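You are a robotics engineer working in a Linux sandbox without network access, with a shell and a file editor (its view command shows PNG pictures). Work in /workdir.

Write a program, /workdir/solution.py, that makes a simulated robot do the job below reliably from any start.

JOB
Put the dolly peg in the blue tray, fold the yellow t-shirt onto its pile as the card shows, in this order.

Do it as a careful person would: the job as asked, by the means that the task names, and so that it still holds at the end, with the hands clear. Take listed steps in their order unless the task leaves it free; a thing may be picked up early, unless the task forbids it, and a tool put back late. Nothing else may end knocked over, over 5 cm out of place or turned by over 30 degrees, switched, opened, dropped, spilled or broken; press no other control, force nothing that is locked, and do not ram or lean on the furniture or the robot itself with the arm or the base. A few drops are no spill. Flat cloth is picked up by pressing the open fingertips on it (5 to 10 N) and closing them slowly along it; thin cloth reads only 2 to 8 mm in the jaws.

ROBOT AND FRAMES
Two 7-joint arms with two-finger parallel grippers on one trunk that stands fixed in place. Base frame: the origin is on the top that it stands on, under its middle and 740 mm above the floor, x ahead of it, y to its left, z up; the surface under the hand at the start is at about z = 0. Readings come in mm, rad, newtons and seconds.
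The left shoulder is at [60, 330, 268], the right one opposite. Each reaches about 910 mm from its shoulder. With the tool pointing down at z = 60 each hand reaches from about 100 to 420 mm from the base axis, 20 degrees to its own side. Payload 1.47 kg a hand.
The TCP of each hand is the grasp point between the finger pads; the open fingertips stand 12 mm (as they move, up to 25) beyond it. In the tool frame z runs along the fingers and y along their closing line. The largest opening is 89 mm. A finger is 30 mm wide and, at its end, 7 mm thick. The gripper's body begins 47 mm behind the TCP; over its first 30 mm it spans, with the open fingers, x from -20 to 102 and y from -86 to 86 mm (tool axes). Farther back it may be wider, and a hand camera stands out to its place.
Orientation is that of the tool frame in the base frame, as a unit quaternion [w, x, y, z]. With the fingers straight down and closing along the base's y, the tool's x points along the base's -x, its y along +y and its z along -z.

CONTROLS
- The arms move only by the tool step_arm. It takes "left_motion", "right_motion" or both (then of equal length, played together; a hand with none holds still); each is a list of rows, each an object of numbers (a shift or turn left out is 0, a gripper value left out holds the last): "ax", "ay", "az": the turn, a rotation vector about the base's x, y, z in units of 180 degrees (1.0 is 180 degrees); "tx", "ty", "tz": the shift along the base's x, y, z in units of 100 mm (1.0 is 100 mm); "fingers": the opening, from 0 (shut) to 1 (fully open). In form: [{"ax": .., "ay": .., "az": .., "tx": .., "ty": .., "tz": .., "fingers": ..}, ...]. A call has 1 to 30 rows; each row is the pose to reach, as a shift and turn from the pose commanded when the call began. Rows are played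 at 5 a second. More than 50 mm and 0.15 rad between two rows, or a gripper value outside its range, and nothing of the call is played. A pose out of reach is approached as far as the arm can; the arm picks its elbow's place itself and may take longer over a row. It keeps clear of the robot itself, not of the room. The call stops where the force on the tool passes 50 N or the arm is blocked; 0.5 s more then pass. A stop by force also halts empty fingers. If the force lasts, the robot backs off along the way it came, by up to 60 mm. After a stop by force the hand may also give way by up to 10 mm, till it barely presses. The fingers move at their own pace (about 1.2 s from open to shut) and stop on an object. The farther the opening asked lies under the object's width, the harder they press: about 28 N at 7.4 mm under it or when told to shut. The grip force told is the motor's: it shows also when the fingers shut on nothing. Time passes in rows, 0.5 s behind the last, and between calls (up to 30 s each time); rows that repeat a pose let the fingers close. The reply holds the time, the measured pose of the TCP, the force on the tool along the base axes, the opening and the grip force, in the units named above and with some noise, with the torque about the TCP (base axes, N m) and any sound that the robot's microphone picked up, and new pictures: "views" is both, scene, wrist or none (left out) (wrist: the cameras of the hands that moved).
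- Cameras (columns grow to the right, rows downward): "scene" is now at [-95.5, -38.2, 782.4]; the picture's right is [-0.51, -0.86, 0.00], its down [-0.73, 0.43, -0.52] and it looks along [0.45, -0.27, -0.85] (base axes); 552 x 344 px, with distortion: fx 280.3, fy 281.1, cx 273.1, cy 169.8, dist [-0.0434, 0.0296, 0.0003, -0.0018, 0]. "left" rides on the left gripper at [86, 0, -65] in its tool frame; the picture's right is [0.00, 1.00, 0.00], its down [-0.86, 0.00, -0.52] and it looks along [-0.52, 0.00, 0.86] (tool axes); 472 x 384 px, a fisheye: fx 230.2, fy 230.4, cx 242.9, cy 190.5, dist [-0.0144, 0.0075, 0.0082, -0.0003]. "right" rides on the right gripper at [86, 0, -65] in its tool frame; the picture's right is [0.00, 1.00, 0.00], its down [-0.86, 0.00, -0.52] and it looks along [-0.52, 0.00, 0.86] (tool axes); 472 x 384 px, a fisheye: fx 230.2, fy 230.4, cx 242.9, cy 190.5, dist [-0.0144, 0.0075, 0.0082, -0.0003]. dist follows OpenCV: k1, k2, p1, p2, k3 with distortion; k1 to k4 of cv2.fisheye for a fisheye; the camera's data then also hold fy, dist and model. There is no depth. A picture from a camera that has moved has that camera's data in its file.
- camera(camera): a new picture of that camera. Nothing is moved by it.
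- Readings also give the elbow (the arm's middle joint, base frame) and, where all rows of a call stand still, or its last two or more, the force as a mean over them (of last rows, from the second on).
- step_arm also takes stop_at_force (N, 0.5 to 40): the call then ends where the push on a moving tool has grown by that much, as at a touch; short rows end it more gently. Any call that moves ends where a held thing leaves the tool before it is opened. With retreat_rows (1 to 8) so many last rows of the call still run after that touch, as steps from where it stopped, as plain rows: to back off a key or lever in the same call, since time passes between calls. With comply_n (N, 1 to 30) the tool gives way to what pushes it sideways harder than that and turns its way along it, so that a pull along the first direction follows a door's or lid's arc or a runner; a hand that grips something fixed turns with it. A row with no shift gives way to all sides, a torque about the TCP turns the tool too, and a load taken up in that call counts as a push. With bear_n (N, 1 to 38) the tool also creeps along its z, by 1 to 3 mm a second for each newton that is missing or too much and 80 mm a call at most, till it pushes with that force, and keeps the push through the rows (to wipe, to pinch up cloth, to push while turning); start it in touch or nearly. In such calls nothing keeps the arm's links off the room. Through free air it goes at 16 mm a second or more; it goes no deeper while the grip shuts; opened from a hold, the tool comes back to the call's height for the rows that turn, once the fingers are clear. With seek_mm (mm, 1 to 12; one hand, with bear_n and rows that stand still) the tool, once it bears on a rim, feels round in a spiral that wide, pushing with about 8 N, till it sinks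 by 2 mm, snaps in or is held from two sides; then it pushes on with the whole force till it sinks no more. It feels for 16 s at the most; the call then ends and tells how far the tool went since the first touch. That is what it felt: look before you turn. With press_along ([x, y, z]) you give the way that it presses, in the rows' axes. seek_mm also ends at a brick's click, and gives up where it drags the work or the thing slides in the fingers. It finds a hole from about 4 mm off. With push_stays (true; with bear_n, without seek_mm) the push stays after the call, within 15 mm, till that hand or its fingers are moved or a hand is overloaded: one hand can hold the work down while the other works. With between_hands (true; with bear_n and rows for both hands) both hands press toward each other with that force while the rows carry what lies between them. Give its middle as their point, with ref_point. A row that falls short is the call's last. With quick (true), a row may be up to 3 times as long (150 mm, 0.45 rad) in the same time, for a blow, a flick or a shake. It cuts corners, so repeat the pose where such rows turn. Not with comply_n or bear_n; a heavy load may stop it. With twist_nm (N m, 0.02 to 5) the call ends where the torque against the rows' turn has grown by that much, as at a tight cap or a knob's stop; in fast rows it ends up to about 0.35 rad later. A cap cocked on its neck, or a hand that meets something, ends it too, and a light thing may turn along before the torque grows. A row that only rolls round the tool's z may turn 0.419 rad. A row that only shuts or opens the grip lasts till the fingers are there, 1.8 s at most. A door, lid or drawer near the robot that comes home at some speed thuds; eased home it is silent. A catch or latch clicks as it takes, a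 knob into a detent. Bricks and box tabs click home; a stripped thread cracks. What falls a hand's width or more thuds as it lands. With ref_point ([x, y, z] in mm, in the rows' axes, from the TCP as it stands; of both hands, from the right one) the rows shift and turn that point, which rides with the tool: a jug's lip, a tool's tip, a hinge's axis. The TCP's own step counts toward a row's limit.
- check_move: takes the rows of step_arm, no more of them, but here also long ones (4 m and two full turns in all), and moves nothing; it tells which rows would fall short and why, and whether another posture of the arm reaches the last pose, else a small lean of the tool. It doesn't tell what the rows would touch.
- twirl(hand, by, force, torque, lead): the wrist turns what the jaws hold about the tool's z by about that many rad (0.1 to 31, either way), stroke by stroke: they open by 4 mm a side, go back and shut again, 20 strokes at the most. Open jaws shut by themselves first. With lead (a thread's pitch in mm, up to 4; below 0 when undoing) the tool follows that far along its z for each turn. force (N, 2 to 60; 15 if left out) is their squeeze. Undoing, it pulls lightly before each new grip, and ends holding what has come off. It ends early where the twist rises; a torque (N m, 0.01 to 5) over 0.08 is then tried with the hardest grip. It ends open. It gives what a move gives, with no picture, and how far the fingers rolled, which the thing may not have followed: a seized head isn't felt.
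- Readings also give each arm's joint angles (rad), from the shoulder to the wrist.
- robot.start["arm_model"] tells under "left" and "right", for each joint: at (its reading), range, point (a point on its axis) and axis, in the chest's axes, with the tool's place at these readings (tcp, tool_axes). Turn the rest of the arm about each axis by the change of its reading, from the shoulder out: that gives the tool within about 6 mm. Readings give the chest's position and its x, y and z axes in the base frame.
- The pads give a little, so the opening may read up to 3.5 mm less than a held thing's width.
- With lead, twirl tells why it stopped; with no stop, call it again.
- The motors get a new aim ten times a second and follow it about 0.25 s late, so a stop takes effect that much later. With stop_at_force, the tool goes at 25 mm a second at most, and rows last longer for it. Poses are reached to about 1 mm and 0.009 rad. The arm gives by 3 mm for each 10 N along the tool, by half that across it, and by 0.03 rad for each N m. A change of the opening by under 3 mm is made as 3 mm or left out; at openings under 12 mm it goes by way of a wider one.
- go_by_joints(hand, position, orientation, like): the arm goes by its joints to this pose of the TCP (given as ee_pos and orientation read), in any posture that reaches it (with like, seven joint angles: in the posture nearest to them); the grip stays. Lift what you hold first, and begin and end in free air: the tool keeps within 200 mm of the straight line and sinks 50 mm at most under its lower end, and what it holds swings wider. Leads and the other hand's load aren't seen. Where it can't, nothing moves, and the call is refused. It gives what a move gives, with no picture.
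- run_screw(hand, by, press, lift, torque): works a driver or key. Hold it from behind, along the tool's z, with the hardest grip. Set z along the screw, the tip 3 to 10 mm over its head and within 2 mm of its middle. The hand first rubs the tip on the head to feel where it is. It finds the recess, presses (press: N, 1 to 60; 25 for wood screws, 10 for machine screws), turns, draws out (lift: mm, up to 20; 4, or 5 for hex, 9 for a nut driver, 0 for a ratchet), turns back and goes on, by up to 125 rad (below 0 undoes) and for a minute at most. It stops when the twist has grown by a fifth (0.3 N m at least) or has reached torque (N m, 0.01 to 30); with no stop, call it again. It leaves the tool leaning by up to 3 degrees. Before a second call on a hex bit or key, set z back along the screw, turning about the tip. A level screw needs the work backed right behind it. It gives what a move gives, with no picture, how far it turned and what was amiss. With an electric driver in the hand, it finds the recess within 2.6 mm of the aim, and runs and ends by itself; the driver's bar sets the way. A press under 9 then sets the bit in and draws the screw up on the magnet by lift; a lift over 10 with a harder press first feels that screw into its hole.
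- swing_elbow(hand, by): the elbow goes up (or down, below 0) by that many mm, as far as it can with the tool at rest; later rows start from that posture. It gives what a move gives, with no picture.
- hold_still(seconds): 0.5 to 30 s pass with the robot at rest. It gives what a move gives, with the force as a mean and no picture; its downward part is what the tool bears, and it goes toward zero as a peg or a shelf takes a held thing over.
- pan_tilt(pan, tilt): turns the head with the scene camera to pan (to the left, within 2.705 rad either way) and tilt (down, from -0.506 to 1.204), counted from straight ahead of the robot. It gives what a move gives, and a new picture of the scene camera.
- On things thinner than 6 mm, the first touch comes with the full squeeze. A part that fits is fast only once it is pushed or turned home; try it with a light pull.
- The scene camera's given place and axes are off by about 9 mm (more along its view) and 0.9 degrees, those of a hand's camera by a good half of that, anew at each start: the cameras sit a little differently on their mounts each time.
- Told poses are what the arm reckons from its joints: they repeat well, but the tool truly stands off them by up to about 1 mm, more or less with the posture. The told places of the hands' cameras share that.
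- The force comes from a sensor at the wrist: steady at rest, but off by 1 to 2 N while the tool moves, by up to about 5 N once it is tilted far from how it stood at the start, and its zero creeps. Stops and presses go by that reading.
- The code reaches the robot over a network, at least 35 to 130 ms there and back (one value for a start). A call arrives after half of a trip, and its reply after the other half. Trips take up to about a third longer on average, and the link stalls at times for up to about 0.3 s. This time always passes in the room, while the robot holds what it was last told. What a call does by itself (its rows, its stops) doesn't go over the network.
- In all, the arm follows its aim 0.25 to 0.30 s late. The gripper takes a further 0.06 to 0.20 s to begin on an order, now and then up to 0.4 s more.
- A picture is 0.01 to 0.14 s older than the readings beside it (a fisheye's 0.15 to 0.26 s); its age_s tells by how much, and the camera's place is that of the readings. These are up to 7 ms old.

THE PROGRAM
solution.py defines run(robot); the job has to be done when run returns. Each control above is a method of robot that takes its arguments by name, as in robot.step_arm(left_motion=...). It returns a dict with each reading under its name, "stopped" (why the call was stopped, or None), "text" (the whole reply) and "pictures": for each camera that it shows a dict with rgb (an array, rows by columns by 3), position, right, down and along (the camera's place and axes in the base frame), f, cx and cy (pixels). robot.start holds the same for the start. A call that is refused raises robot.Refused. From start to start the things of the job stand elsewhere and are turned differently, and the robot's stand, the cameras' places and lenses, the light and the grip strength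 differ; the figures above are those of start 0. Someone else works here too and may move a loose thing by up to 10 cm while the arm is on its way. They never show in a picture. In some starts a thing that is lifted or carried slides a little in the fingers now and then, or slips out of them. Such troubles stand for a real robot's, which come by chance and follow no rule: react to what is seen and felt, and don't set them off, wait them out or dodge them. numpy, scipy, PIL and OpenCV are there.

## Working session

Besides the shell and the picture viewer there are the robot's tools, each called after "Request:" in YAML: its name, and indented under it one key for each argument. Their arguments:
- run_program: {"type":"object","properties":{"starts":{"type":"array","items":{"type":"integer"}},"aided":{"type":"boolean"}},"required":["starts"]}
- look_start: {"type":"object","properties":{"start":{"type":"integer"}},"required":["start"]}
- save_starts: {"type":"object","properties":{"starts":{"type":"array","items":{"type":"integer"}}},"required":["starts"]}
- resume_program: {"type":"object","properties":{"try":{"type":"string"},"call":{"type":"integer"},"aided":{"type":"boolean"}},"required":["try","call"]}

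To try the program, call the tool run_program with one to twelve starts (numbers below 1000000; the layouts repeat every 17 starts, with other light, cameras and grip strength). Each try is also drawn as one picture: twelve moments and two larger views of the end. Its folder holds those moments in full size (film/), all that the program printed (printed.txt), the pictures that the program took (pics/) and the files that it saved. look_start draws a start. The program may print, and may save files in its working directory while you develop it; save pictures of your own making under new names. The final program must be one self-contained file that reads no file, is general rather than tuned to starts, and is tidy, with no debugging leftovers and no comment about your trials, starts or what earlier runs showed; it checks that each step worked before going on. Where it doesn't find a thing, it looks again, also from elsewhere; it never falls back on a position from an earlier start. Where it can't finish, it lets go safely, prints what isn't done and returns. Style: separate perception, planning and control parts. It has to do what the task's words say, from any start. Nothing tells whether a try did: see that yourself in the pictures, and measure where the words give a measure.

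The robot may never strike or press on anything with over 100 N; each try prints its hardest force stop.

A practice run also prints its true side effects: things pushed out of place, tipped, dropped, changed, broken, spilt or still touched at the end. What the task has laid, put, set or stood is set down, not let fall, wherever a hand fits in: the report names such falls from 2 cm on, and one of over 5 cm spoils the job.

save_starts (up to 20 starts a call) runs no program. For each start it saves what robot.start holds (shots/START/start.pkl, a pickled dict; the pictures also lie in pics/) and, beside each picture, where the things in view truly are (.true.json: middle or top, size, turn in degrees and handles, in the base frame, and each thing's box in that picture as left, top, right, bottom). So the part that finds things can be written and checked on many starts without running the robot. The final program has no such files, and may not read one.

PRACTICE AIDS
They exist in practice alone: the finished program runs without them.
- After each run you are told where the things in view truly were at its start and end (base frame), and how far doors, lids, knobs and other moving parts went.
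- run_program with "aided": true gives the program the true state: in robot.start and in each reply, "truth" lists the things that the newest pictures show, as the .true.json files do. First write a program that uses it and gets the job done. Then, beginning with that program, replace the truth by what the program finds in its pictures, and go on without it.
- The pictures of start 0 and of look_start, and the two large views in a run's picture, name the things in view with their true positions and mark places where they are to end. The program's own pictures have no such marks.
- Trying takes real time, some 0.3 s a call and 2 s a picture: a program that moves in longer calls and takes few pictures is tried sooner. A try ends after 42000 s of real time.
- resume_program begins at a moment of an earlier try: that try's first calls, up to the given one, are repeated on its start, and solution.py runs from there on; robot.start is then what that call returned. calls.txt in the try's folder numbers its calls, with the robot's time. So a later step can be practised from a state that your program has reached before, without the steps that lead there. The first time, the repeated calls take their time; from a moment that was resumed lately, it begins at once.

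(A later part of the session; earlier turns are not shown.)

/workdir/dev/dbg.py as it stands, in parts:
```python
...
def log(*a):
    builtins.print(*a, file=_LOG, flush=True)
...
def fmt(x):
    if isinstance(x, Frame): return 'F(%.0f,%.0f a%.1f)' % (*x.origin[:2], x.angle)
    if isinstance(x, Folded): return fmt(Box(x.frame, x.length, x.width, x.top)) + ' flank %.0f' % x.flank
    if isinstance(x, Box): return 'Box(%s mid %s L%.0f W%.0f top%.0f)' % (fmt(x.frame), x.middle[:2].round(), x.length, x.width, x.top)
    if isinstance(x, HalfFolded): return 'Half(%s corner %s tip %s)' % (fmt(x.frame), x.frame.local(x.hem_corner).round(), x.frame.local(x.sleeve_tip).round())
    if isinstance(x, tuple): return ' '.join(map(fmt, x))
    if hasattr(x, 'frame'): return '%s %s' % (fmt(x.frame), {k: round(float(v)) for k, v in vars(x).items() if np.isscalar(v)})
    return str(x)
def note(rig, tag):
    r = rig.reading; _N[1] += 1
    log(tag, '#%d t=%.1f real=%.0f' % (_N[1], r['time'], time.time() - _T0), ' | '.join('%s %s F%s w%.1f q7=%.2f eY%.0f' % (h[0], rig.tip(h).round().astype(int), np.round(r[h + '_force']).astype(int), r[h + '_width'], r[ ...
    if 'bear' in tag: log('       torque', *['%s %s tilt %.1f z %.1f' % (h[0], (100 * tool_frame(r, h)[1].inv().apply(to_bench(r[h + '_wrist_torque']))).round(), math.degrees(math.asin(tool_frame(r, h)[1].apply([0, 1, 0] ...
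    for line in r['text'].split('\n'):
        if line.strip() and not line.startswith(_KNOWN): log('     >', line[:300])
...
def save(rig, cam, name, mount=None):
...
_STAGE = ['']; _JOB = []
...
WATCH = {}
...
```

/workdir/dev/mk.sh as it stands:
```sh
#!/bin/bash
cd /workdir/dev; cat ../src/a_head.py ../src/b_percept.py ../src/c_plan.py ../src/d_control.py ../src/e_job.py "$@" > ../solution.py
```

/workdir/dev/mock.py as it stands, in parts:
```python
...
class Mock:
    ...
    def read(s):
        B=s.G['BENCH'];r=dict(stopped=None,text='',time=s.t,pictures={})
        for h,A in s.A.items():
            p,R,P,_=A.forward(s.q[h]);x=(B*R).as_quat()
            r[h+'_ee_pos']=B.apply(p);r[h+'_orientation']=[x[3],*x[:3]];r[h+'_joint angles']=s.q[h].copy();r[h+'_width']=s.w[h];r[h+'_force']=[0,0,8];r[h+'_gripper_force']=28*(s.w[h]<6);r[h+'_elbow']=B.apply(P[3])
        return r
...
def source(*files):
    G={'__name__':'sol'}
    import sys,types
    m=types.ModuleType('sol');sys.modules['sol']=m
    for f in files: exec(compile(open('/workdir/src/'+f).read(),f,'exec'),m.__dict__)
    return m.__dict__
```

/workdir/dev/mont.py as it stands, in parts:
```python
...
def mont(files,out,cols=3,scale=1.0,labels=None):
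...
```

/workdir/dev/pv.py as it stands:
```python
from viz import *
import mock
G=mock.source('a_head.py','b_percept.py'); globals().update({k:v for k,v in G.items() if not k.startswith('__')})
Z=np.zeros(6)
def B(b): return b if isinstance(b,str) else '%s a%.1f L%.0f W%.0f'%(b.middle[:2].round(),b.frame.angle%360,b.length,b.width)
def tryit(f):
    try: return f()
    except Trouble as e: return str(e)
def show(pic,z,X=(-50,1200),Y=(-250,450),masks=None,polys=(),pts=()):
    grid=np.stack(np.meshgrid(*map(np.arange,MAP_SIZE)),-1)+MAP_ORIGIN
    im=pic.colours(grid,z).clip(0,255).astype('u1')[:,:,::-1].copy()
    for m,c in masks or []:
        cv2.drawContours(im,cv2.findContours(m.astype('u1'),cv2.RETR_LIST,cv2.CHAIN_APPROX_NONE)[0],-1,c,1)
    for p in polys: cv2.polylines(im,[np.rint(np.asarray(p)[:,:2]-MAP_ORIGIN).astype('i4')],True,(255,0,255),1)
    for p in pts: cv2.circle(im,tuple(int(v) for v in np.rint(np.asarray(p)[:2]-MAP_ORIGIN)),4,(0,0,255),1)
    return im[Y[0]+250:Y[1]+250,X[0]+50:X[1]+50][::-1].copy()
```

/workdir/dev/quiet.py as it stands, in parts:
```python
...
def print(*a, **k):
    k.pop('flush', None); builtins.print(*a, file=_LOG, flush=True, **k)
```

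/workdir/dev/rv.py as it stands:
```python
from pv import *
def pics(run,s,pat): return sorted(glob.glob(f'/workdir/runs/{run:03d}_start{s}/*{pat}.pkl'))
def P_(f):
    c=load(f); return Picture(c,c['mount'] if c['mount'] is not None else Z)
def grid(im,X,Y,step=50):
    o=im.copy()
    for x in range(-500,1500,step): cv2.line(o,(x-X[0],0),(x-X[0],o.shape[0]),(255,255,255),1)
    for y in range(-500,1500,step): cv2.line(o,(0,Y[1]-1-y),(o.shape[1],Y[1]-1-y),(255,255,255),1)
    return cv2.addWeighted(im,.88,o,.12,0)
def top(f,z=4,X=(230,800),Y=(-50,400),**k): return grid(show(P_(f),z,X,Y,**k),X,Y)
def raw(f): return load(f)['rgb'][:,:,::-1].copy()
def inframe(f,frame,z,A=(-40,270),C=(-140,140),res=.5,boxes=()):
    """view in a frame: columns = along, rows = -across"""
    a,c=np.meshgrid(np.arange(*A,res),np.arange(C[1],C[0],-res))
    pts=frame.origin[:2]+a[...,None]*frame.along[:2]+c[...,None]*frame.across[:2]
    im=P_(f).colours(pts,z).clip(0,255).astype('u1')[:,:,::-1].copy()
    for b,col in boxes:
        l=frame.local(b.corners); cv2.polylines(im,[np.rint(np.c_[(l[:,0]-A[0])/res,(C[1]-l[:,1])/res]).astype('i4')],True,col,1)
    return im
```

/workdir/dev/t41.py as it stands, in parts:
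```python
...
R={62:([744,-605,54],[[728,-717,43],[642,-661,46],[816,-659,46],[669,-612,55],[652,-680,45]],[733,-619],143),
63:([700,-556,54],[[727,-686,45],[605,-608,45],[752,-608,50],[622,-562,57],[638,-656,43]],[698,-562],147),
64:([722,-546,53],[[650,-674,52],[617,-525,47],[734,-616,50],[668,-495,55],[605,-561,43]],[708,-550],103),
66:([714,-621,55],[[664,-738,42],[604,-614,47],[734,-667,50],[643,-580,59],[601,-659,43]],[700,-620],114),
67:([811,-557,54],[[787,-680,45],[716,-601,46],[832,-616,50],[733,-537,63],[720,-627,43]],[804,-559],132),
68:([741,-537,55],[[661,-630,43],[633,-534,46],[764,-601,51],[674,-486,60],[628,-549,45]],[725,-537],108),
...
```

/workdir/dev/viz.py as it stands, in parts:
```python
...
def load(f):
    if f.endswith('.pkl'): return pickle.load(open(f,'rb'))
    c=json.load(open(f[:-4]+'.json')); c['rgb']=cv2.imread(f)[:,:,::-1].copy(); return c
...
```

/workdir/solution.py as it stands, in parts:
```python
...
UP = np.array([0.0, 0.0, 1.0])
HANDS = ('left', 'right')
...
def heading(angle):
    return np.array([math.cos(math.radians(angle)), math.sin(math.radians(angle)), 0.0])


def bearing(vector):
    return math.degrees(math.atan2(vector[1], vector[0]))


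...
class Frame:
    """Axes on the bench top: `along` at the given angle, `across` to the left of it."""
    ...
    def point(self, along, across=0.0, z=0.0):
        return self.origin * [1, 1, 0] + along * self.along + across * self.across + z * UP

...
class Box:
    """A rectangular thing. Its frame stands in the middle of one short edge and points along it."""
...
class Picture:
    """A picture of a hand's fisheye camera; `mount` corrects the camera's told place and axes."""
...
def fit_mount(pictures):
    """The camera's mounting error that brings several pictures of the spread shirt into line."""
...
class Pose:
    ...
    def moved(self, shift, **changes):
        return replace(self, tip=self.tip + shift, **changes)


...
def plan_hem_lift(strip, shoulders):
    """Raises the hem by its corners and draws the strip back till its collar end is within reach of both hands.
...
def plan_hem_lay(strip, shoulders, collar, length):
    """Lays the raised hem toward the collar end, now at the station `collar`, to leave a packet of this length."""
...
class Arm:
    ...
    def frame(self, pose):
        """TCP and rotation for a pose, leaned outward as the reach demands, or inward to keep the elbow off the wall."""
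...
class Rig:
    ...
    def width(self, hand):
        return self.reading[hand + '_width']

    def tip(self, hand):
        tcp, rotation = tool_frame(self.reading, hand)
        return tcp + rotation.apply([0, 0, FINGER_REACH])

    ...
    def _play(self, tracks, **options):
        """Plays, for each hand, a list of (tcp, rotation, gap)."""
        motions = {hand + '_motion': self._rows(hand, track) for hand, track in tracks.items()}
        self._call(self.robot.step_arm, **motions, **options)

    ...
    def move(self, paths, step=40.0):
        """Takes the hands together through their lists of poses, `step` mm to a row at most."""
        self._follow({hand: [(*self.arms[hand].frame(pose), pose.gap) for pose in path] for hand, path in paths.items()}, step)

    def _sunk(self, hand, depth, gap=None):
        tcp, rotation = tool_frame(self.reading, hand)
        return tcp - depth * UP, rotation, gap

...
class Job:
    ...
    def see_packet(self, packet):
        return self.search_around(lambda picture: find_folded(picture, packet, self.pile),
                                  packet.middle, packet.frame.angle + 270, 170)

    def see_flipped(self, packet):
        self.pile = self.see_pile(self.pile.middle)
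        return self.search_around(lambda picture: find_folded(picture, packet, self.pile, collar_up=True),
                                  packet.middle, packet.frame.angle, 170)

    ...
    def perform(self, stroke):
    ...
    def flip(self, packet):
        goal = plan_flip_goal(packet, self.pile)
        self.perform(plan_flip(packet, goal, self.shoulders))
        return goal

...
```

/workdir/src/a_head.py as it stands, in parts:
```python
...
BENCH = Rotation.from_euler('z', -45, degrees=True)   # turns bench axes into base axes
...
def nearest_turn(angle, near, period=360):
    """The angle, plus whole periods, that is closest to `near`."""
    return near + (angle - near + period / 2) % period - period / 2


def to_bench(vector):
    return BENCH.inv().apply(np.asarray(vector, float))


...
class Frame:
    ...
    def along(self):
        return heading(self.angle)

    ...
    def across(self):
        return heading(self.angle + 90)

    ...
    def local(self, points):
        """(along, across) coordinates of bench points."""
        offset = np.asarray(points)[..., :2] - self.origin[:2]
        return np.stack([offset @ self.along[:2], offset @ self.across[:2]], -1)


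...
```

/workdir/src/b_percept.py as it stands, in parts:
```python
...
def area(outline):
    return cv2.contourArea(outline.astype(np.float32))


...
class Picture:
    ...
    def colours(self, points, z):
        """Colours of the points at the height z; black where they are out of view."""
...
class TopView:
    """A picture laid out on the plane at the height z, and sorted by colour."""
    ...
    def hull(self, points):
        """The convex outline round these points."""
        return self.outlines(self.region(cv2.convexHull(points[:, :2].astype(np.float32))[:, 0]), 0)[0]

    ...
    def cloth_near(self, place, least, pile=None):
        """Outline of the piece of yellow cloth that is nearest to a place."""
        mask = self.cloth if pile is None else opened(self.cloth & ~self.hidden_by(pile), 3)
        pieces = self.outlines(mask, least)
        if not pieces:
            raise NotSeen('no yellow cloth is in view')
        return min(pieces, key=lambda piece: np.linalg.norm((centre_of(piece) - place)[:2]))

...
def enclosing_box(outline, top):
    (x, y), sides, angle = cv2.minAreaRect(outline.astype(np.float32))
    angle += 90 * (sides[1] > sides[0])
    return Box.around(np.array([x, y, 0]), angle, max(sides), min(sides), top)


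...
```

```bash
cd /workdir/dev; cat > e19.py <<'EOF'
import glob, json, os
WATCH.update(fold_hem=['right', 'left'], flip=['right', 'left'])
def run(robot):
  try:
    job = Job(robot); rig = job.rig; _JOB[:] = [job]; _STAGE[0] = 'fold_hem'
    note(rig, 'start'); log(os.getcwd(), os.listdir('.'))
    try:
        from PIL import Image
        fs = sorted(glob.glob('pics/*_right.json'))[2:6]
        if len(fs) == 4:
            job.mount = fit_mount([Picture(dict(json.load(open(f)), rgb=np.array(Image.open(f[:-4] + 'png').convert('RGB'))), np.zeros(6)) for f in fs])
    except Exception: log(traceback.format_exc())
    save(rig, 'right', 'start_right'); save(rig, 'left', 'start_left'); save(rig, 'scene', 'start_scene')
    if max(map(rig.width, HANDS)) > 10:
        rig._play({hand: [rig._sunk(hand, depth, 0) for depth in (1.1, 1.3, 1.5)] for hand in HANDS if rig.width(hand) > 10})
        deeper = {'left': 6, 'right': 0}
    else:
        deeper = {'left': 0, 'right': 5}
    l, r = (rig.tip(h) - deeper[h] * heading(-14) for h in HANDS)
    r = r - 1.5 * heading(76)
    angle = bearing(l - r) - 90
    strip = Box(Frame(Frame((l + r) / 2, angle).point(-15.5), angle), 443, np.linalg.norm((l - r)[:2]) + 36, 6)
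    log('strip', fmt(strip))
    job.pile = Box(Frame(np.array([951., 207, 0]), -102.9), 219, 180, 40)
    lift, collar = plan_hem_lift(strip, job.shoulders)
    rig.move({hand: [grip.moved(24 * UP + deeper[hand] * strip.frame.along, gap=None)] for hand, grip in lift.grips.items()})
    rig.move(lift.legs[0])
    job.perform(plan_hem_lay(strip, job.shoulders, collar, 220))
    packet = job.see_packet(Box(Frame(strip.frame.point(collar - 220), strip.frame.angle), 220, strip.width + 12, 14))
    if packet.width > 205: return
    job.see_flipped(job.flip(packet))
  except Exception: log(traceback.format_exc())
EOF
cp ../solution.py clean031.py; ./mk.sh dbg.py e19.py; python -c "
import os; os.chdir('/tmp'); exec(open('/workdir/solution.py').read()); print('ok')"
```

```text
ok
```

Request:
resume_program:
  try: "031_start69"
  call: 128
  aided: true

```text
start 69: the program ran to its end; ended at 276 s after 72 calls; force stops 0; side effects: none; picture: runs/032_start69/film.png
truly, at the start (base frame, mm): dolly peg middle [668.0, -345.0, 8.0], turned 178.0 degrees; dolly tray top [348.0, -30.0, 4.0], turned 130.0 degrees; yellow t-shirt middle [413.0, -294.0, 2.0], its own corners (two of the hem, then the upper outer ends) [[694.0, -248.0, 2.0], [459.0, -13.0, 2.0], [153.0, -197.0, 3.0], [510.0, -554.0, 3.0]], the middle of its top edge [269.0, -438.0, 2.0], 100% lying open; folding card middle [314.0, -692.0, 133.0], turned 138.0 degrees; blue tray middle [348.0, -30.0, 15.0], turned 130.0 degrees; folded yellow t-shirt middle [725.0, -583.0, 31.0], turned 122.0 degrees; folded yellow t-shirt middle [727.0, -583.0, 10.0], turned 119.0 degrees
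truly, at the end (base frame, mm): dolly peg middle [346.0, -33.0, 12.0], turned -139.0 degrees; dolly tray top [348.0, -30.0, 4.0], turned 130.0 degrees; yellow t-shirt middle [575.0, -246.0, 15.0], its own corners (two of the hem, then the upper outer ends) [[486.0, -326.0, 3.0], [472.0, -269.0, 5.0], [623.0, -295.0, 10.0], [519.0, -219.0, 19.0]], the middle of its top edge [470.0, -299.0, 3.0], 24% lying open; blue tray middle [348.0, -30.0, 15.0], turned 130.0 degrees; folded yellow t-shirt middle [725.0, -583.0, 31.0], turned 122.0 degrees; folded yellow t-shirt middle [727.0, -583.0, 10.0], turned 119.0 degrees
```

```bash
cd /workdir/runs/032_start69; cp /workdir/dev/clean031.py /workdir/solution.py; ls . pics; grep -v torque log.txt | cut -c1-200
```

```text
.:
01_start_right.pkl
02_start_left.pkl
03_start_scene.pkl
04_fold_hem_right.pkl
05_fold_hem_left.pkl
06_fold_hem_right.pkl
07_fold_hem_left.pkl
08_fold_hem_right.pkl
09_fold_hem_left.pkl
10_fold_hem_right.pkl
11_fold_hem_left.pkl
12_see_packet.pkl
13_flip.pkl
14_flip_right.pkl
15_flip_left.pkl
16_flip_right.pkl
17_flip_left.pkl
18_flip_right.pkl
19_flip_left.pkl
20_flip_right.pkl
21_flip_left.pkl
22_flip_right.pkl
23_flip_left.pkl
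24_flip_right.pkl
25_flip_left.pkl
26_see_flipped.pkl
27_see_flipped.pkl
28_see_flipped.pkl
calls.txt
film
film.png
log.txt
pics
printed.txt
solution.py

pics:
158_right.json
158_right.png
159_left.json
159_left.png
160_scene.json
160_scene.png
162_right.json
162_right.png
163_left.json
163_left.png
166_right.json
166_right.png
167_left.json
167_left.png
172_right.json
172_right.png
173_left.json
173_left.png
177_right.json
177_right.png
178_left.json
178_left.png
184_right.json
184_right.png
189_right.json
189_right.png
191_right.json
191_right.png
192_left.json
192_left.png
202_right.json
202_right.png
203_left.json
203_left.png
206_right.json
206_right.png
207_left.json
207_left.png
211_right.json
211_right.png
212_left.json
212_left.png
217_right.json
217_right.png
218_left.json
218_left.png
222_right.json
222_right.png
223_left.json
223_left.png
229_right.json
229_right.png
232_right.json
232_right.png
235_right.json
235_right.png
start #1 t=190.6 real=2676 l [373 219   9] F[0 0 0] w3.2 q7=1.12 eY279 | r [350  99   5] F[ 1 -2 10] w6.5 q7=2.82 eY-168
/workdir/runs/032_start69 ['log.txt', '.link', 'solution.py', 'printed.txt']
    pic 01_start_right #2
      truth [[335, 150, 30], [337, 175, 27], [605, 35, 22], [661, 136, 17], [739, 69, 2]] top 38.0
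    pic 02_start_left #3
      truth [[335, 150, 30], [337, 175, 27], [605, 35, 22], [661, 136, 17], [739, 69, 2]] top 38.0
    pic 03_start_scene #4
      truth [[335, 150, 30], [337, 175, 27], [605, 35, 22], [661, 136, 17], [739, 69, 2]] top 38.0
strip Box(F(344,163 a-13.1) mid [560. 112.] L443 W160 top6)
  step #5 t=192.2 real=2729 l [373 219  29] F[0 0 0] w3.2 q7=1.12 eY279 | r [348  95  21] F[1 0 0] w6.1 q7=2.79 eY-185
    pic 04_fold_hem_right #6
      truth [[342, 148, 49], [341, 171, 49], [605, 35, 22], [660, 137, 17], [738, 69, 2]] top 54.0
    pic 05_fold_hem_left #7
      truth [[342, 148, 49], [341, 171, 49], [605, 35, 22], [660, 137, 17], [738, 69, 2]] top 54.0
  step #8 t=194.0 real=2787 l [300 239  85] F[0 0 0] w3.2 q7=1.08 eY282 | r [271 113  82] F[1 0 0] w6.1 q7=2.80 eY-211
  step #9 t=195.2 real=2826 l [237 253 104] F[0 0 0] w3.2 q7=1.03 eY282 | r [208 129 101] F[1 0 0] w6.1 q7=2.76 eY-217
    pic 06_fold_hem_right #10
      truth [[201, 182, 128], [206, 208, 126], [429, 57, 22], [489, 156, 17], [563, 83, 2]] top 133.0
    pic 07_fold_hem_left #11
      truth [[201, 182, 128], [206, 208, 126], [429, 57, 22], [489, 156, 17], [563, 83, 2]] top 133.0
  step #12 t=197.7 real=2909 l [363 224  88] F[0 0 0] w3.2 q7=1.15 eY282 | r [334  99  86] F[0 0 1] w5.1 q7=2.81 eY-210
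  step #13 t=200.1 real=2981 l [480 200  62] F[0 0 0] w3.2 q7=1.26 eY276 | r [450  76  60] F[0 0 0] w4.8 q7=2.55 eY-193
  step #14 t=202.4 real=3055 l [558 184  48] F[0 0 0] w3.2 q7=1.21 eY271 | r [530  59  46] F[0 0 0] w4.8 q7=2.22 eY-134
    pic 08_fold_hem_right #15
      truth [[564, 105, 68], [551, 131, 76], [436, 54, 19], [494, 156, 15], [564, 83, 2]] top 78.0
    pic 09_fold_hem_left #16
      truth [[564, 105, 68], [551, 131, 76], [436, 54, 19], [494, 156, 15], [564, 83, 2]] top 78.0
  step #17 t=204.1 real=3126 l [562 183  51] F[0 0 0] w18.1 q7=1.20 eY271 | r [534  59  49] F[0 0 0] w18.1 q7=2.20 eY-134
  step #18 t=205.3 real=3168 l [594 177  54] F[0 0 0] w18.1 q7=1.15 eY271 | r [565  50  52] F[0 0 0] w18.1 q7=2.17 eY-125
  step #19 t=206.7 real=3179 l [576 180 132] F[0 0 0] w18.1 q7=1.21 eY271 | r [547  56 129] F[0 0 0] w18.1 q7=2.30 eY-167
    pic 10_fold_hem_right #20
      truth [[596, 88, 2], [598, 118, 4], [435, 54, 19], [493, 156, 16], [564, 83, 2]] top 38.0
    pic 11_fold_hem_left #21
      truth [[596, 88, 2], [598, 118, 4], [435, 54, 19], [493, 156, 16], [564, 83, 2]] top 38.0
  jump #22 t=210.0 real=3193 l [200 480 250] F[0 0 0] w18.1 q7=-0.47 eY284 | r [546  56 129] F[0 0 0] w18.1 q7=2.30 eY-167
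== see_packet Box(F(389,152 a-13.1) mid [496. 127.] L220 W172 top14)
  jump #23 t=213.8 real=3204 l [200 480 250] F[0 0 0] w18.1 q7=-0.47 eY284 | r [496 132 170] F[0 0 0] w18.1 q7=-0.36 eY-202
  step #24 t=215.7 real=3210 l [200 480 250] F[0 0 0] w18.1 q7=-0.47 eY284 | r [497 132 170] F[0 0 0] w88.7 q7=-0.36 eY-202
    pic 12_see_packet #26
      truth [[596, 88, 2], [598, 118, 4], [435, 54, 19], [493, 156, 16], [564, 83, 2]] top 38.0
    find_folded -> Box(F(375,131 a-10.8) mid [482. 110.] L219 W178 top14) flank 87
== flip Box(F(375,131 a-10.8) mid [482. 110.] L219 W178 top14) flank 87
  jump #27 t=221.9 real=3228 l [200 480 250] F[0 0 0] w18.1 q7=-0.47 eY284 | r [381  62 121] F[0 0 0] w88.7 q7=2.89 eY-218
  jump #28 t=224.7 real=3237 l [406 192 122] F[0 0 0] w18.1 q7=1.25 eY274 | r [381  62 121] F[1 0 0] w88.7 q7=2.90 eY-218
    pic 13_flip #30
      truth [[596, 88, 2], [598, 118, 4], [435, 54, 19], [493, 156, 16], [564, 83, 2]] top 38.0
    cloth_shift -> 15.602999687194824
  step #31 t=227.6 real=3259 l [407 193  16] F[0 0 0] w50.7 q7=1.15 eY270 | r [381  60  12] F[0 0 1] w50.7 q7=2.98 eY-182
    pic 14_flip_right #32
      truth [[596, 88, 2], [598, 118, 4], [433, 56, 13], [493, 156, 15], [564, 83, 2]] top 35.0
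    pic 15_flip_left #33
      truth [[596, 88, 2], [598, 118, 4], [433, 56, 13], [493, 156, 16], [564, 83, 2]] top 35.0
  bear #34 t=229.2 real=3311 l [407 193   6] F[0 0 1] w51.1 q7=1.15 eY271 | r [382  62   9] F[0 0 4] w51.1 q7=2.98 eY-179
  bear #35 t=230.2 real=3354 l [407 193   4] F[-2  2  6] w51.7 q7=1.15 eY271 | r [382  61   7] F[0 0 6] w51.1 q7=2.99 eY-178
  step #36 t=231.5 real=3405 l [407 194   5] F[-1  2  7] w42.4 q7=1.15 eY270 | r [383  62   9] F[ 1 -2  8] w42.0 q7=2.99 eY-178
  step #37 t=232.8 real=3483 l [408 193   6] F[0 2 6] w33.2 q7=1.15 eY270 | r [383  62  10] F[ 2 -2  7] w32.9 q7=2.98 eY-181
  step #38 t=234.1 real=3557 l [408 193   6] F[0 1 5] w23.6 q7=1.15 eY270 | r [383  63  10] F[ 2 -2  8] w23.9 q7=2.98 eY-180
  step #39 t=235.4 real=3664 l [408 193   6] F[1 0 4] w14.8 q7=1.15 eY270 | r [383  64  11] F[ 2 -1  7] w15.6 q7=2.98 eY-180
  step #40 t=236.7 real=3831 l [409 193   6] F[0 0 7] w7.6 q7=1.15 eY271 | r [383  64  11] F[1 1 9] w8.0 q7=2.98 eY-181
  step #41 t=237.7 real=3936 l [403 192  29] F[-1  0  0] w7.2 q7=1.18 eY269 | r [380  59  28] F[1 0 0] w7.6 q7=2.95 eY-192
    pic 16_flip_right #42
      truth [[573, 86, 2], [578, 120, 3], [416, 56, 17], [476, 156, 16], [546, 82, 2]] top 59.0
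    pic 17_flip_left #43
      truth [[573, 86, 2], [578, 120, 3], [416, 56, 17], [476, 156, 16], [546, 82, 2]] top 59.0
    HELD flip {'left': 7.2, 'right': 7.6}
  step #44 t=239.3 real=4058 l [446 185 131] F[ 0  0 -1] w7.2 q7=1.32 eY268 | r [421  54 132] F[1 0 0] w7.2 q7=2.84 eY-231
  step #45 t=240.6 real=4131 l [475 179 218] F[-1  0 -1] w7.2 q7=1.40 eY269 | r [450  47 216] F[1 1 0] w7.2 q7=2.81 eY-251
    pic 18_flip_right #46
      truth [[473, 74, 24], [491, 134, 36], [462, 45, 166], [473, 155, 124], [458, 110, 35]] top 247.0
    pic 19_flip_left #47
      truth [[462, 75, 24], [483, 134, 36], [459, 45, 166], [469, 155, 124], [447, 112, 35]] top 247.0
  step #48 t=242.4 real=4240 l [459 147 220] F[ 0  0 -1] w7.2 q7=1.85 eY249 | r [495  27 216] F[0 0 0] w7.2 q7=2.27 eY-266
  step #49 t=244.1 real=4352 l [448 107 220] F[0 0 0] w7.2 q7=2.31 eY229 | r [534  14 217] F[0 0 0] w7.2 q7=1.75 eY-274
  step #50 t=245.7 real=4455 l [442  57 218] F[ 1 -1 -1] w7.2 q7=2.77 eY202 | r [567  11 213] F[-1  1  0] w7.2 q7=1.25 eY-284
    pic 20_flip_right #51
      truth [[540, 50, 24], [489, 55, 35], [569, 26, 166], [461, 47, 121], [500, 29, 32]] top 246.0
    pic 21_flip_left #52
      truth [[537, 44, 24], [488, 54, 35], [569, 25, 165], [460, 46, 121], [499, 25, 32]] top 246.0
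  step #53 t=248.3 real=4626 l [475 149 136] F[0 0 0] w7.2 q7=2.65 eY223 | r [601 103 133] F[0 1 0] w7.2 q7=1.20 eY-149
  step #54 t=250.6 real=4773 l [509 241  68] F[0 0 0] w7.2 q7=2.48 eY269 | r [634 197  64] F[0 1 0] w7.2 q7=1.15 eY-17
  step #55 t=252.7 real=4918 l [533 307  28] F[ 0 -1  0] w7.2 q7=2.38 eY311 | r [659 261  24] F[0 1 1] w7.2 q7=1.20 eY39
    pic 22_flip_right #56
      truth [[574, 113, 4], [525, 144, 5], [649, 233, 9], [522, 214, 19], [544, 122, 6]] top 54.0
    pic 23_flip_left #57
      truth [[574, 113, 4], [525, 144, 5], [649, 233, 9], [522, 214, 19], [544, 122, 6]] top 54.0
  step #58 t=255.2 real=5017 l [537 317  32] F[0 0 0] w34.0 q7=2.38 eY316 | r [661 271  27] F[0 0 1] w34.0 q7=1.21 eY42
  step #59 t=256.7 real=5062 l [545 341  34] F[0 0 0] w34.0 q7=2.39 eY328 | r [671 295  30] F[ 0 -1  0] w34.0 q7=1.24 eY49
  step #60 t=258.1 real=5096 l [539 323 112] F[0 0 0] w34.0 q7=2.45 eY317 | r [664 279 110] F[0 0 1] w34.0 q7=1.23 eY33
    pic 24_flip_right #61
      truth [[574, 113, 3], [524, 144, 5], [649, 232, 10], [522, 212, 19], [544, 121, 3]] top 39.0
    pic 25_flip_left #62
      truth [[574, 113, 3], [524, 144, 5], [649, 232, 10], [522, 212, 19], [544, 121, 3]] top 39.0
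  jump #63 t=263.3 real=5112 l [200 480 250] F[0 0 0] w34.0 q7=-0.48 eY284 | r [665 278 109] F[0 0 0] w34.0 q7=1.23 eY33
== see_flipped Box(F(602,303 a250.0) mid [565. 200.] L219 W178 top14)
  jump #64 t=265.4 real=5119 l [200 480 250] F[0 0 0] w34.0 q7=-0.48 eY284 | r [832 200 277] F[0 0 0] w34.0 q7=0.30 eY-106
  step #65 t=267.0 real=5128 l [200 480 250] F[0 0 0] w34.0 q7=-0.48 eY284 | r [832 200 277] F[0 0 0] w88.7 q7=0.30 eY-106
    pic 26_see_flipped #67
      truth [[574, 113, 3], [524, 144, 5], [649, 232, 10], [522, 212, 19], [544, 121, 3]] top 39.0
  jump #68 t=270.4 real=5143 l [200 480 250] F[0 0 0] w34.0 q7=-0.48 eY284 | r [885  83 277] F[0 0 0] w88.7 q7=-0.01 eY-136
    pic 27_see_flipped #70
      truth [[574, 113, 3], [524, 144, 5], [649, 232, 10], [522, 212, 19], [544, 121, 3]] top 39.0
    find_printed -> Box(F(948,216 a-102.7) mid [924. 112.] L214 W172 top45) [931.8 180.3   0. ]
    find_printed -> Box(F(950,205 a-103.1) mid [926. 104.] L209 W172 top45) [933.4 175.6   0. ]
    height_of -> 31.012172746578894
    find_printed -> Box(F(952,211 a-103.2) mid [927. 104.] L219 W180 top28) [934.2 179.3   0. ]
  jump #71 t=274.5 real=5167 l [200 480 250] F[0 0 0] w34.0 q7=-0.48 eY284 | r [567 203 170] F[0 0 0] w88.7 q7=-0.29 eY-126
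    pic 28_see_flipped #73
      truth [[574, 113, 3], [524, 144, 5], [649, 232, 10], [522, 212, 19], [544, 121, 3]] top 39.0
    find_folded -> Box(F(602,323 a255.4) mid [574. 216.] L221 W167 top14) flank 84
```

```bash
cd /workdir/dev; export PYTHONPATH=.:$PYTHONPATH; python - <<'EOF'
from rv import *
d='/workdir/runs/032_start69/'
fs=['01_start_right','02_start_left','06_fold_hem_right','07_fold_hem_left','08_fold_hem_right','09_fold_hem_left','12_see_packet','18_flip_right','19_flip_left','22_flip_right','23_flip_left','28_see_flipped']
mont([raw(d+f+'.pkl') for f in fs],'m1.png',4,0.9,fs)
EOF
```

```text
(no output)
```

View /workdir/dev/m1.png

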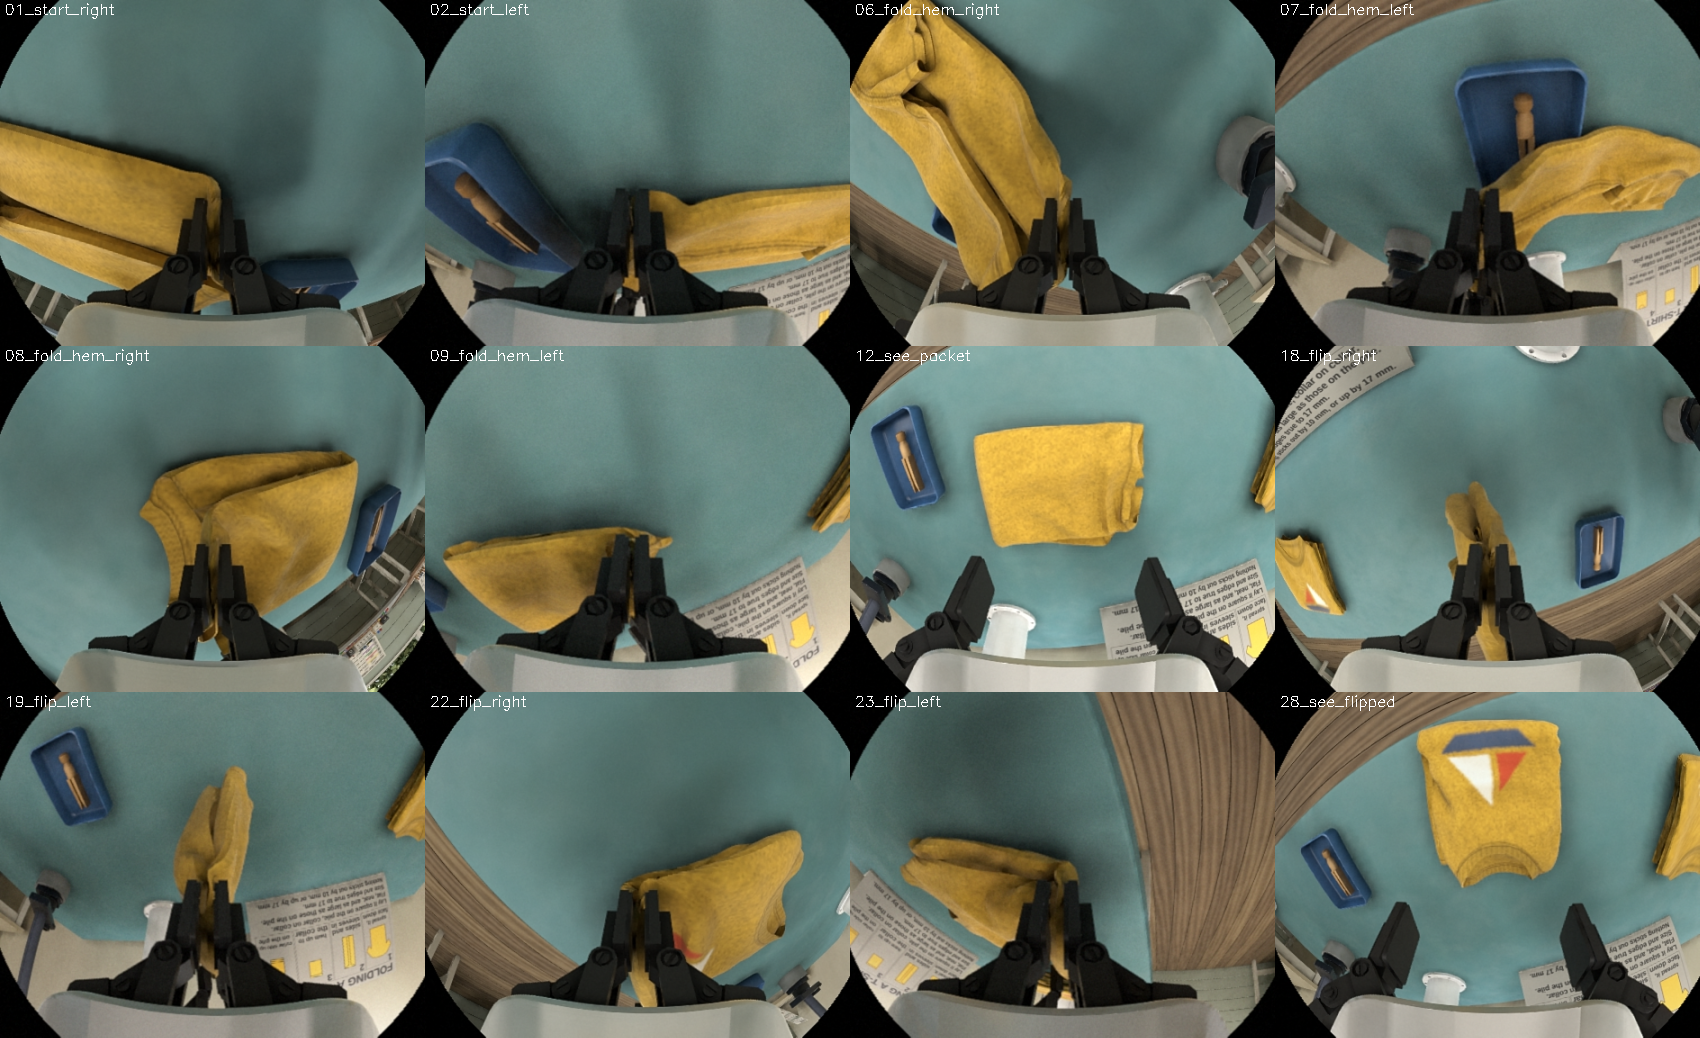

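```bash
cd /workdir/dev; python - <<'EOF'
import cv2,numpy as np
a=cv2.imread('/workdir/runs/031_start69/film.png'); b=cv2.imread('/workdir/runs/032_start69/film.png')
def t(im,r,c): return cv2.resize(im[200*r+55:200*r+135,320*c+70:320*c+150],None,fx=6,fy=6,interpolation=cv2.INTER_LANCZOS4)
out=[t(a,2,1),t(a,2,2),t(b,2,3)]
cv2.imwrite('m2.png',np.vstack([np.hstack(out),cv2.resize(b[:600],(1440,675))]))
EOF
```

```text
(no output)
```

View /workdir/dev/m2.png

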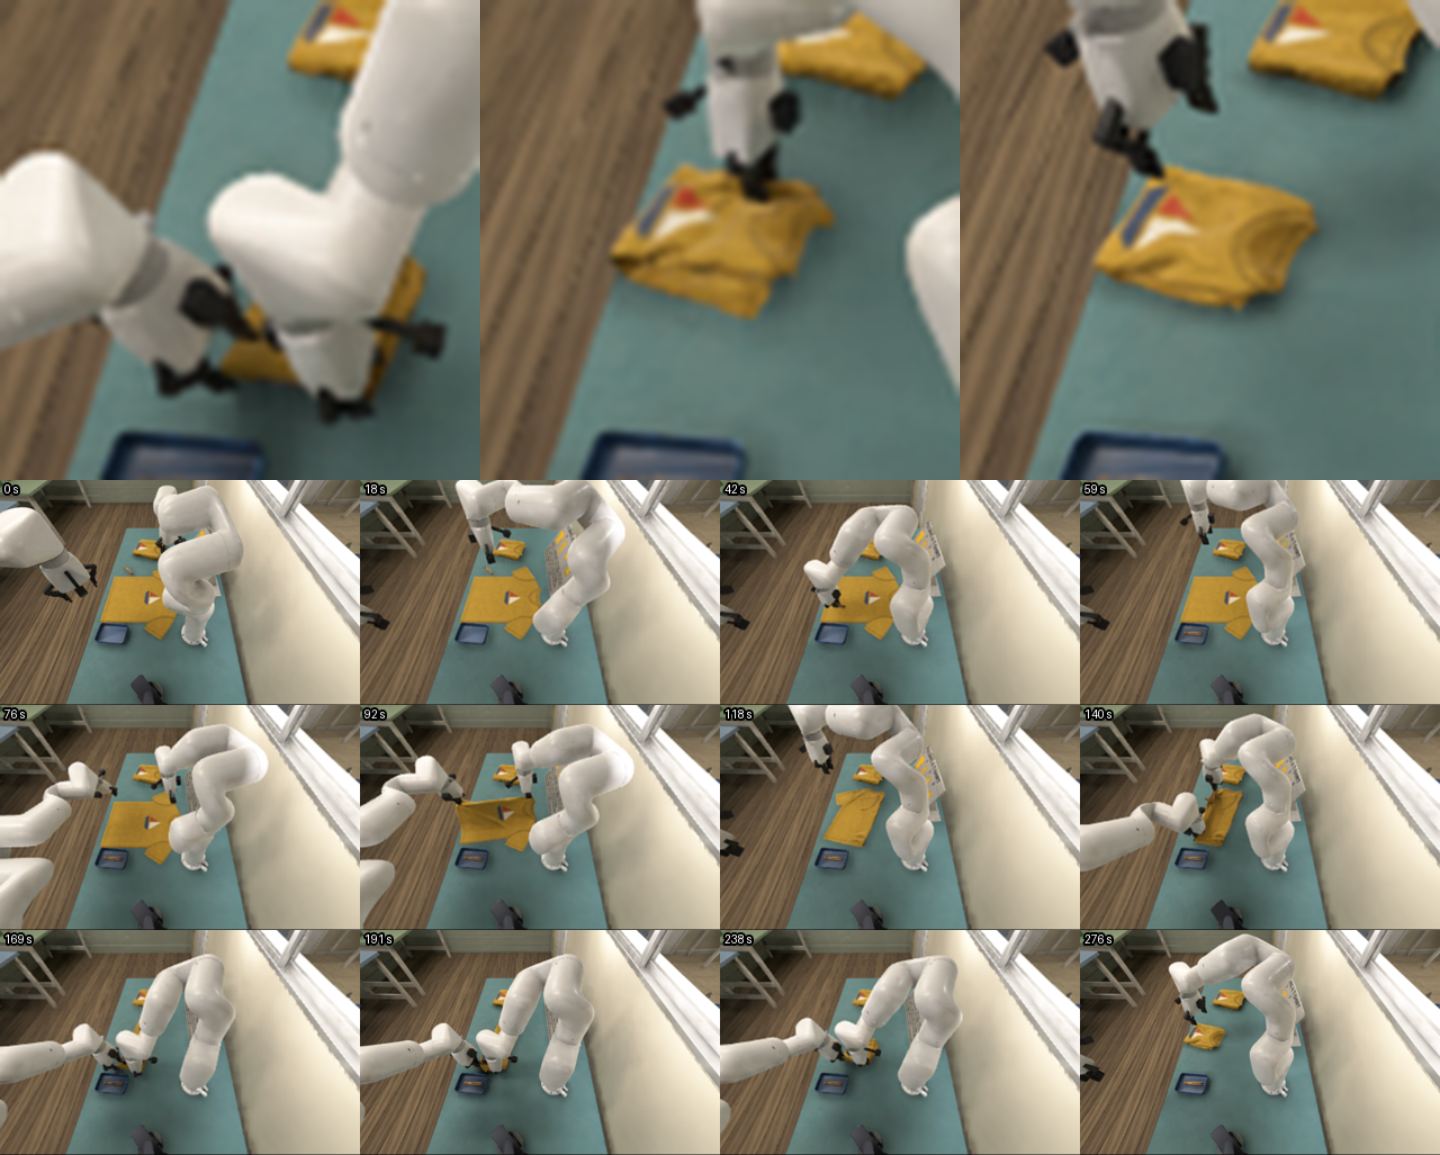

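```bash
cd /workdir/dev; export PYTHONPATH=.:$PYTHONPATH; cat > t42.py <<'EOF'
"""outlines from the film's large hand view, with the camera placed as the program places it"""
from fin import *
from t41 import R
import mock,pickle,json
S=mock.source('a_head.py','b_percept.py','c_plan.py','d_control.py')
start=pickle.load(open(glob.glob('/workdir/shots/0/start.pkl')[0],'rb'))
arm=S['Arm'](start,'right')
ref=json.load(open('/workdir/runs/032_start69/pics/235_right.json'))
ims=[];lab=[]
for s,(m,p,c,y) in R.items():
    a=y+135;c=to_bench([*c,0]);b=Box(Frame(c-114.5*heading(a),a),229,189,42)
    tcp,rot=arm.frame(S['far_view_of'](b.middle,arm.shoulder,0))
    im=cv2.imread(f'/workdir/runs/031_start{s}/film.png')[600:,714:1206,::-1].copy()
    ink=((im[...,0]>200)&(im[...,2]>200)&(im[...,1]<90))|((im[...,0]>215)&(im[...,1]>215)&(im[...,2]<90))|(im.max(-1)<45)
    im=cv2.inpaint(im,cv2.dilate(ink.astype('u1'),np.ones((2,2))),2,cv2.INPAINT_TELEA)
    im=cv2.resize(im,(472,384),interpolation=cv2.INTER_AREA)
    f=lambda v:BENCH.apply(rot.apply(v))
    shot=dict(ref,rgb=im,position=BENCH.apply(tcp+rot.apply([86,0,-65])),right=f([0,1,0]),down=f([-.856,0,-.517]),along=f([-.517,0,.856]))
    P=Picture(shot,Z); v=TopView(P,58); h=v.hull(v.cloth_near(b.middle,15000)); l=b.frame.local(h); e=enclosing_box(h,0)
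    print(s,'rect %.0fx%.0f ang %.1f fill %.2f | along %.0f..%.0f across %.0f..%.0f'%(e.length,e.width,nearest_turn(e.frame.angle-a,0,90),area(h)/e.length/e.width,l[:,0].min(),l[:,0].max(),l[:,1].min(),l[:,1].max()))
    A,C=np.meshgrid(np.arange(-40,270,.8),np.arange(140,-140,-.8))
    o=P.colours(b.frame.origin[:2]+A[...,None]*b.frame.along[:2]+C[...,None]*b.frame.across[:2],58).clip(0,255).astype('u1')[:,:,::-1].copy()
    cv2.rectangle(o,(50,int((140-94.5)/.8)),(int(269/.8),int((140+94.5)/.8)),(255,255,255),1); ims.append(o); lab.append(str(s))
mont(ims,'m1.png',4,1,lab)
EOF
python t42.py
```

```text
62 rect 235x191 ang -8.8 fill 0.84 | along -5..245 across -105..85
63 rect 256x199 ang 12.6 fill 0.79 | along -3..243 across -100..114
64 rect 249x214 ang 5.2 fill 0.86 | along -6..234 across -121..106
66 rect 222x199 ang -4.7 fill 0.81 | along -3..218 across -98..103
67 rect 233x194 ang 1.9 fill 0.90 | along 1..233 across -83..112
68 rect 222x216 ang -0.7 fill 0.85 | along -1..217 across -117..104
69 rect 312x215 ang -2.3 fill 0.80 | along -4..213 across -210..100
70 rect 227x197 ang 3.2 fill 0.90 | along -1..227 across -100..100
71 rect 233x201 ang 3.0 fill 0.88 | along 4..236 across -107..101
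72 rect 257x174 ang -1.1 fill 0.84 | along 2..261 across -91..83
73 rect 222x196 ang -3.0 fill 0.86 | along 5..227 across -105..93
75 rect 242x197 ang -0.4 fill 0.90 | along -9..233 across -109..87
```

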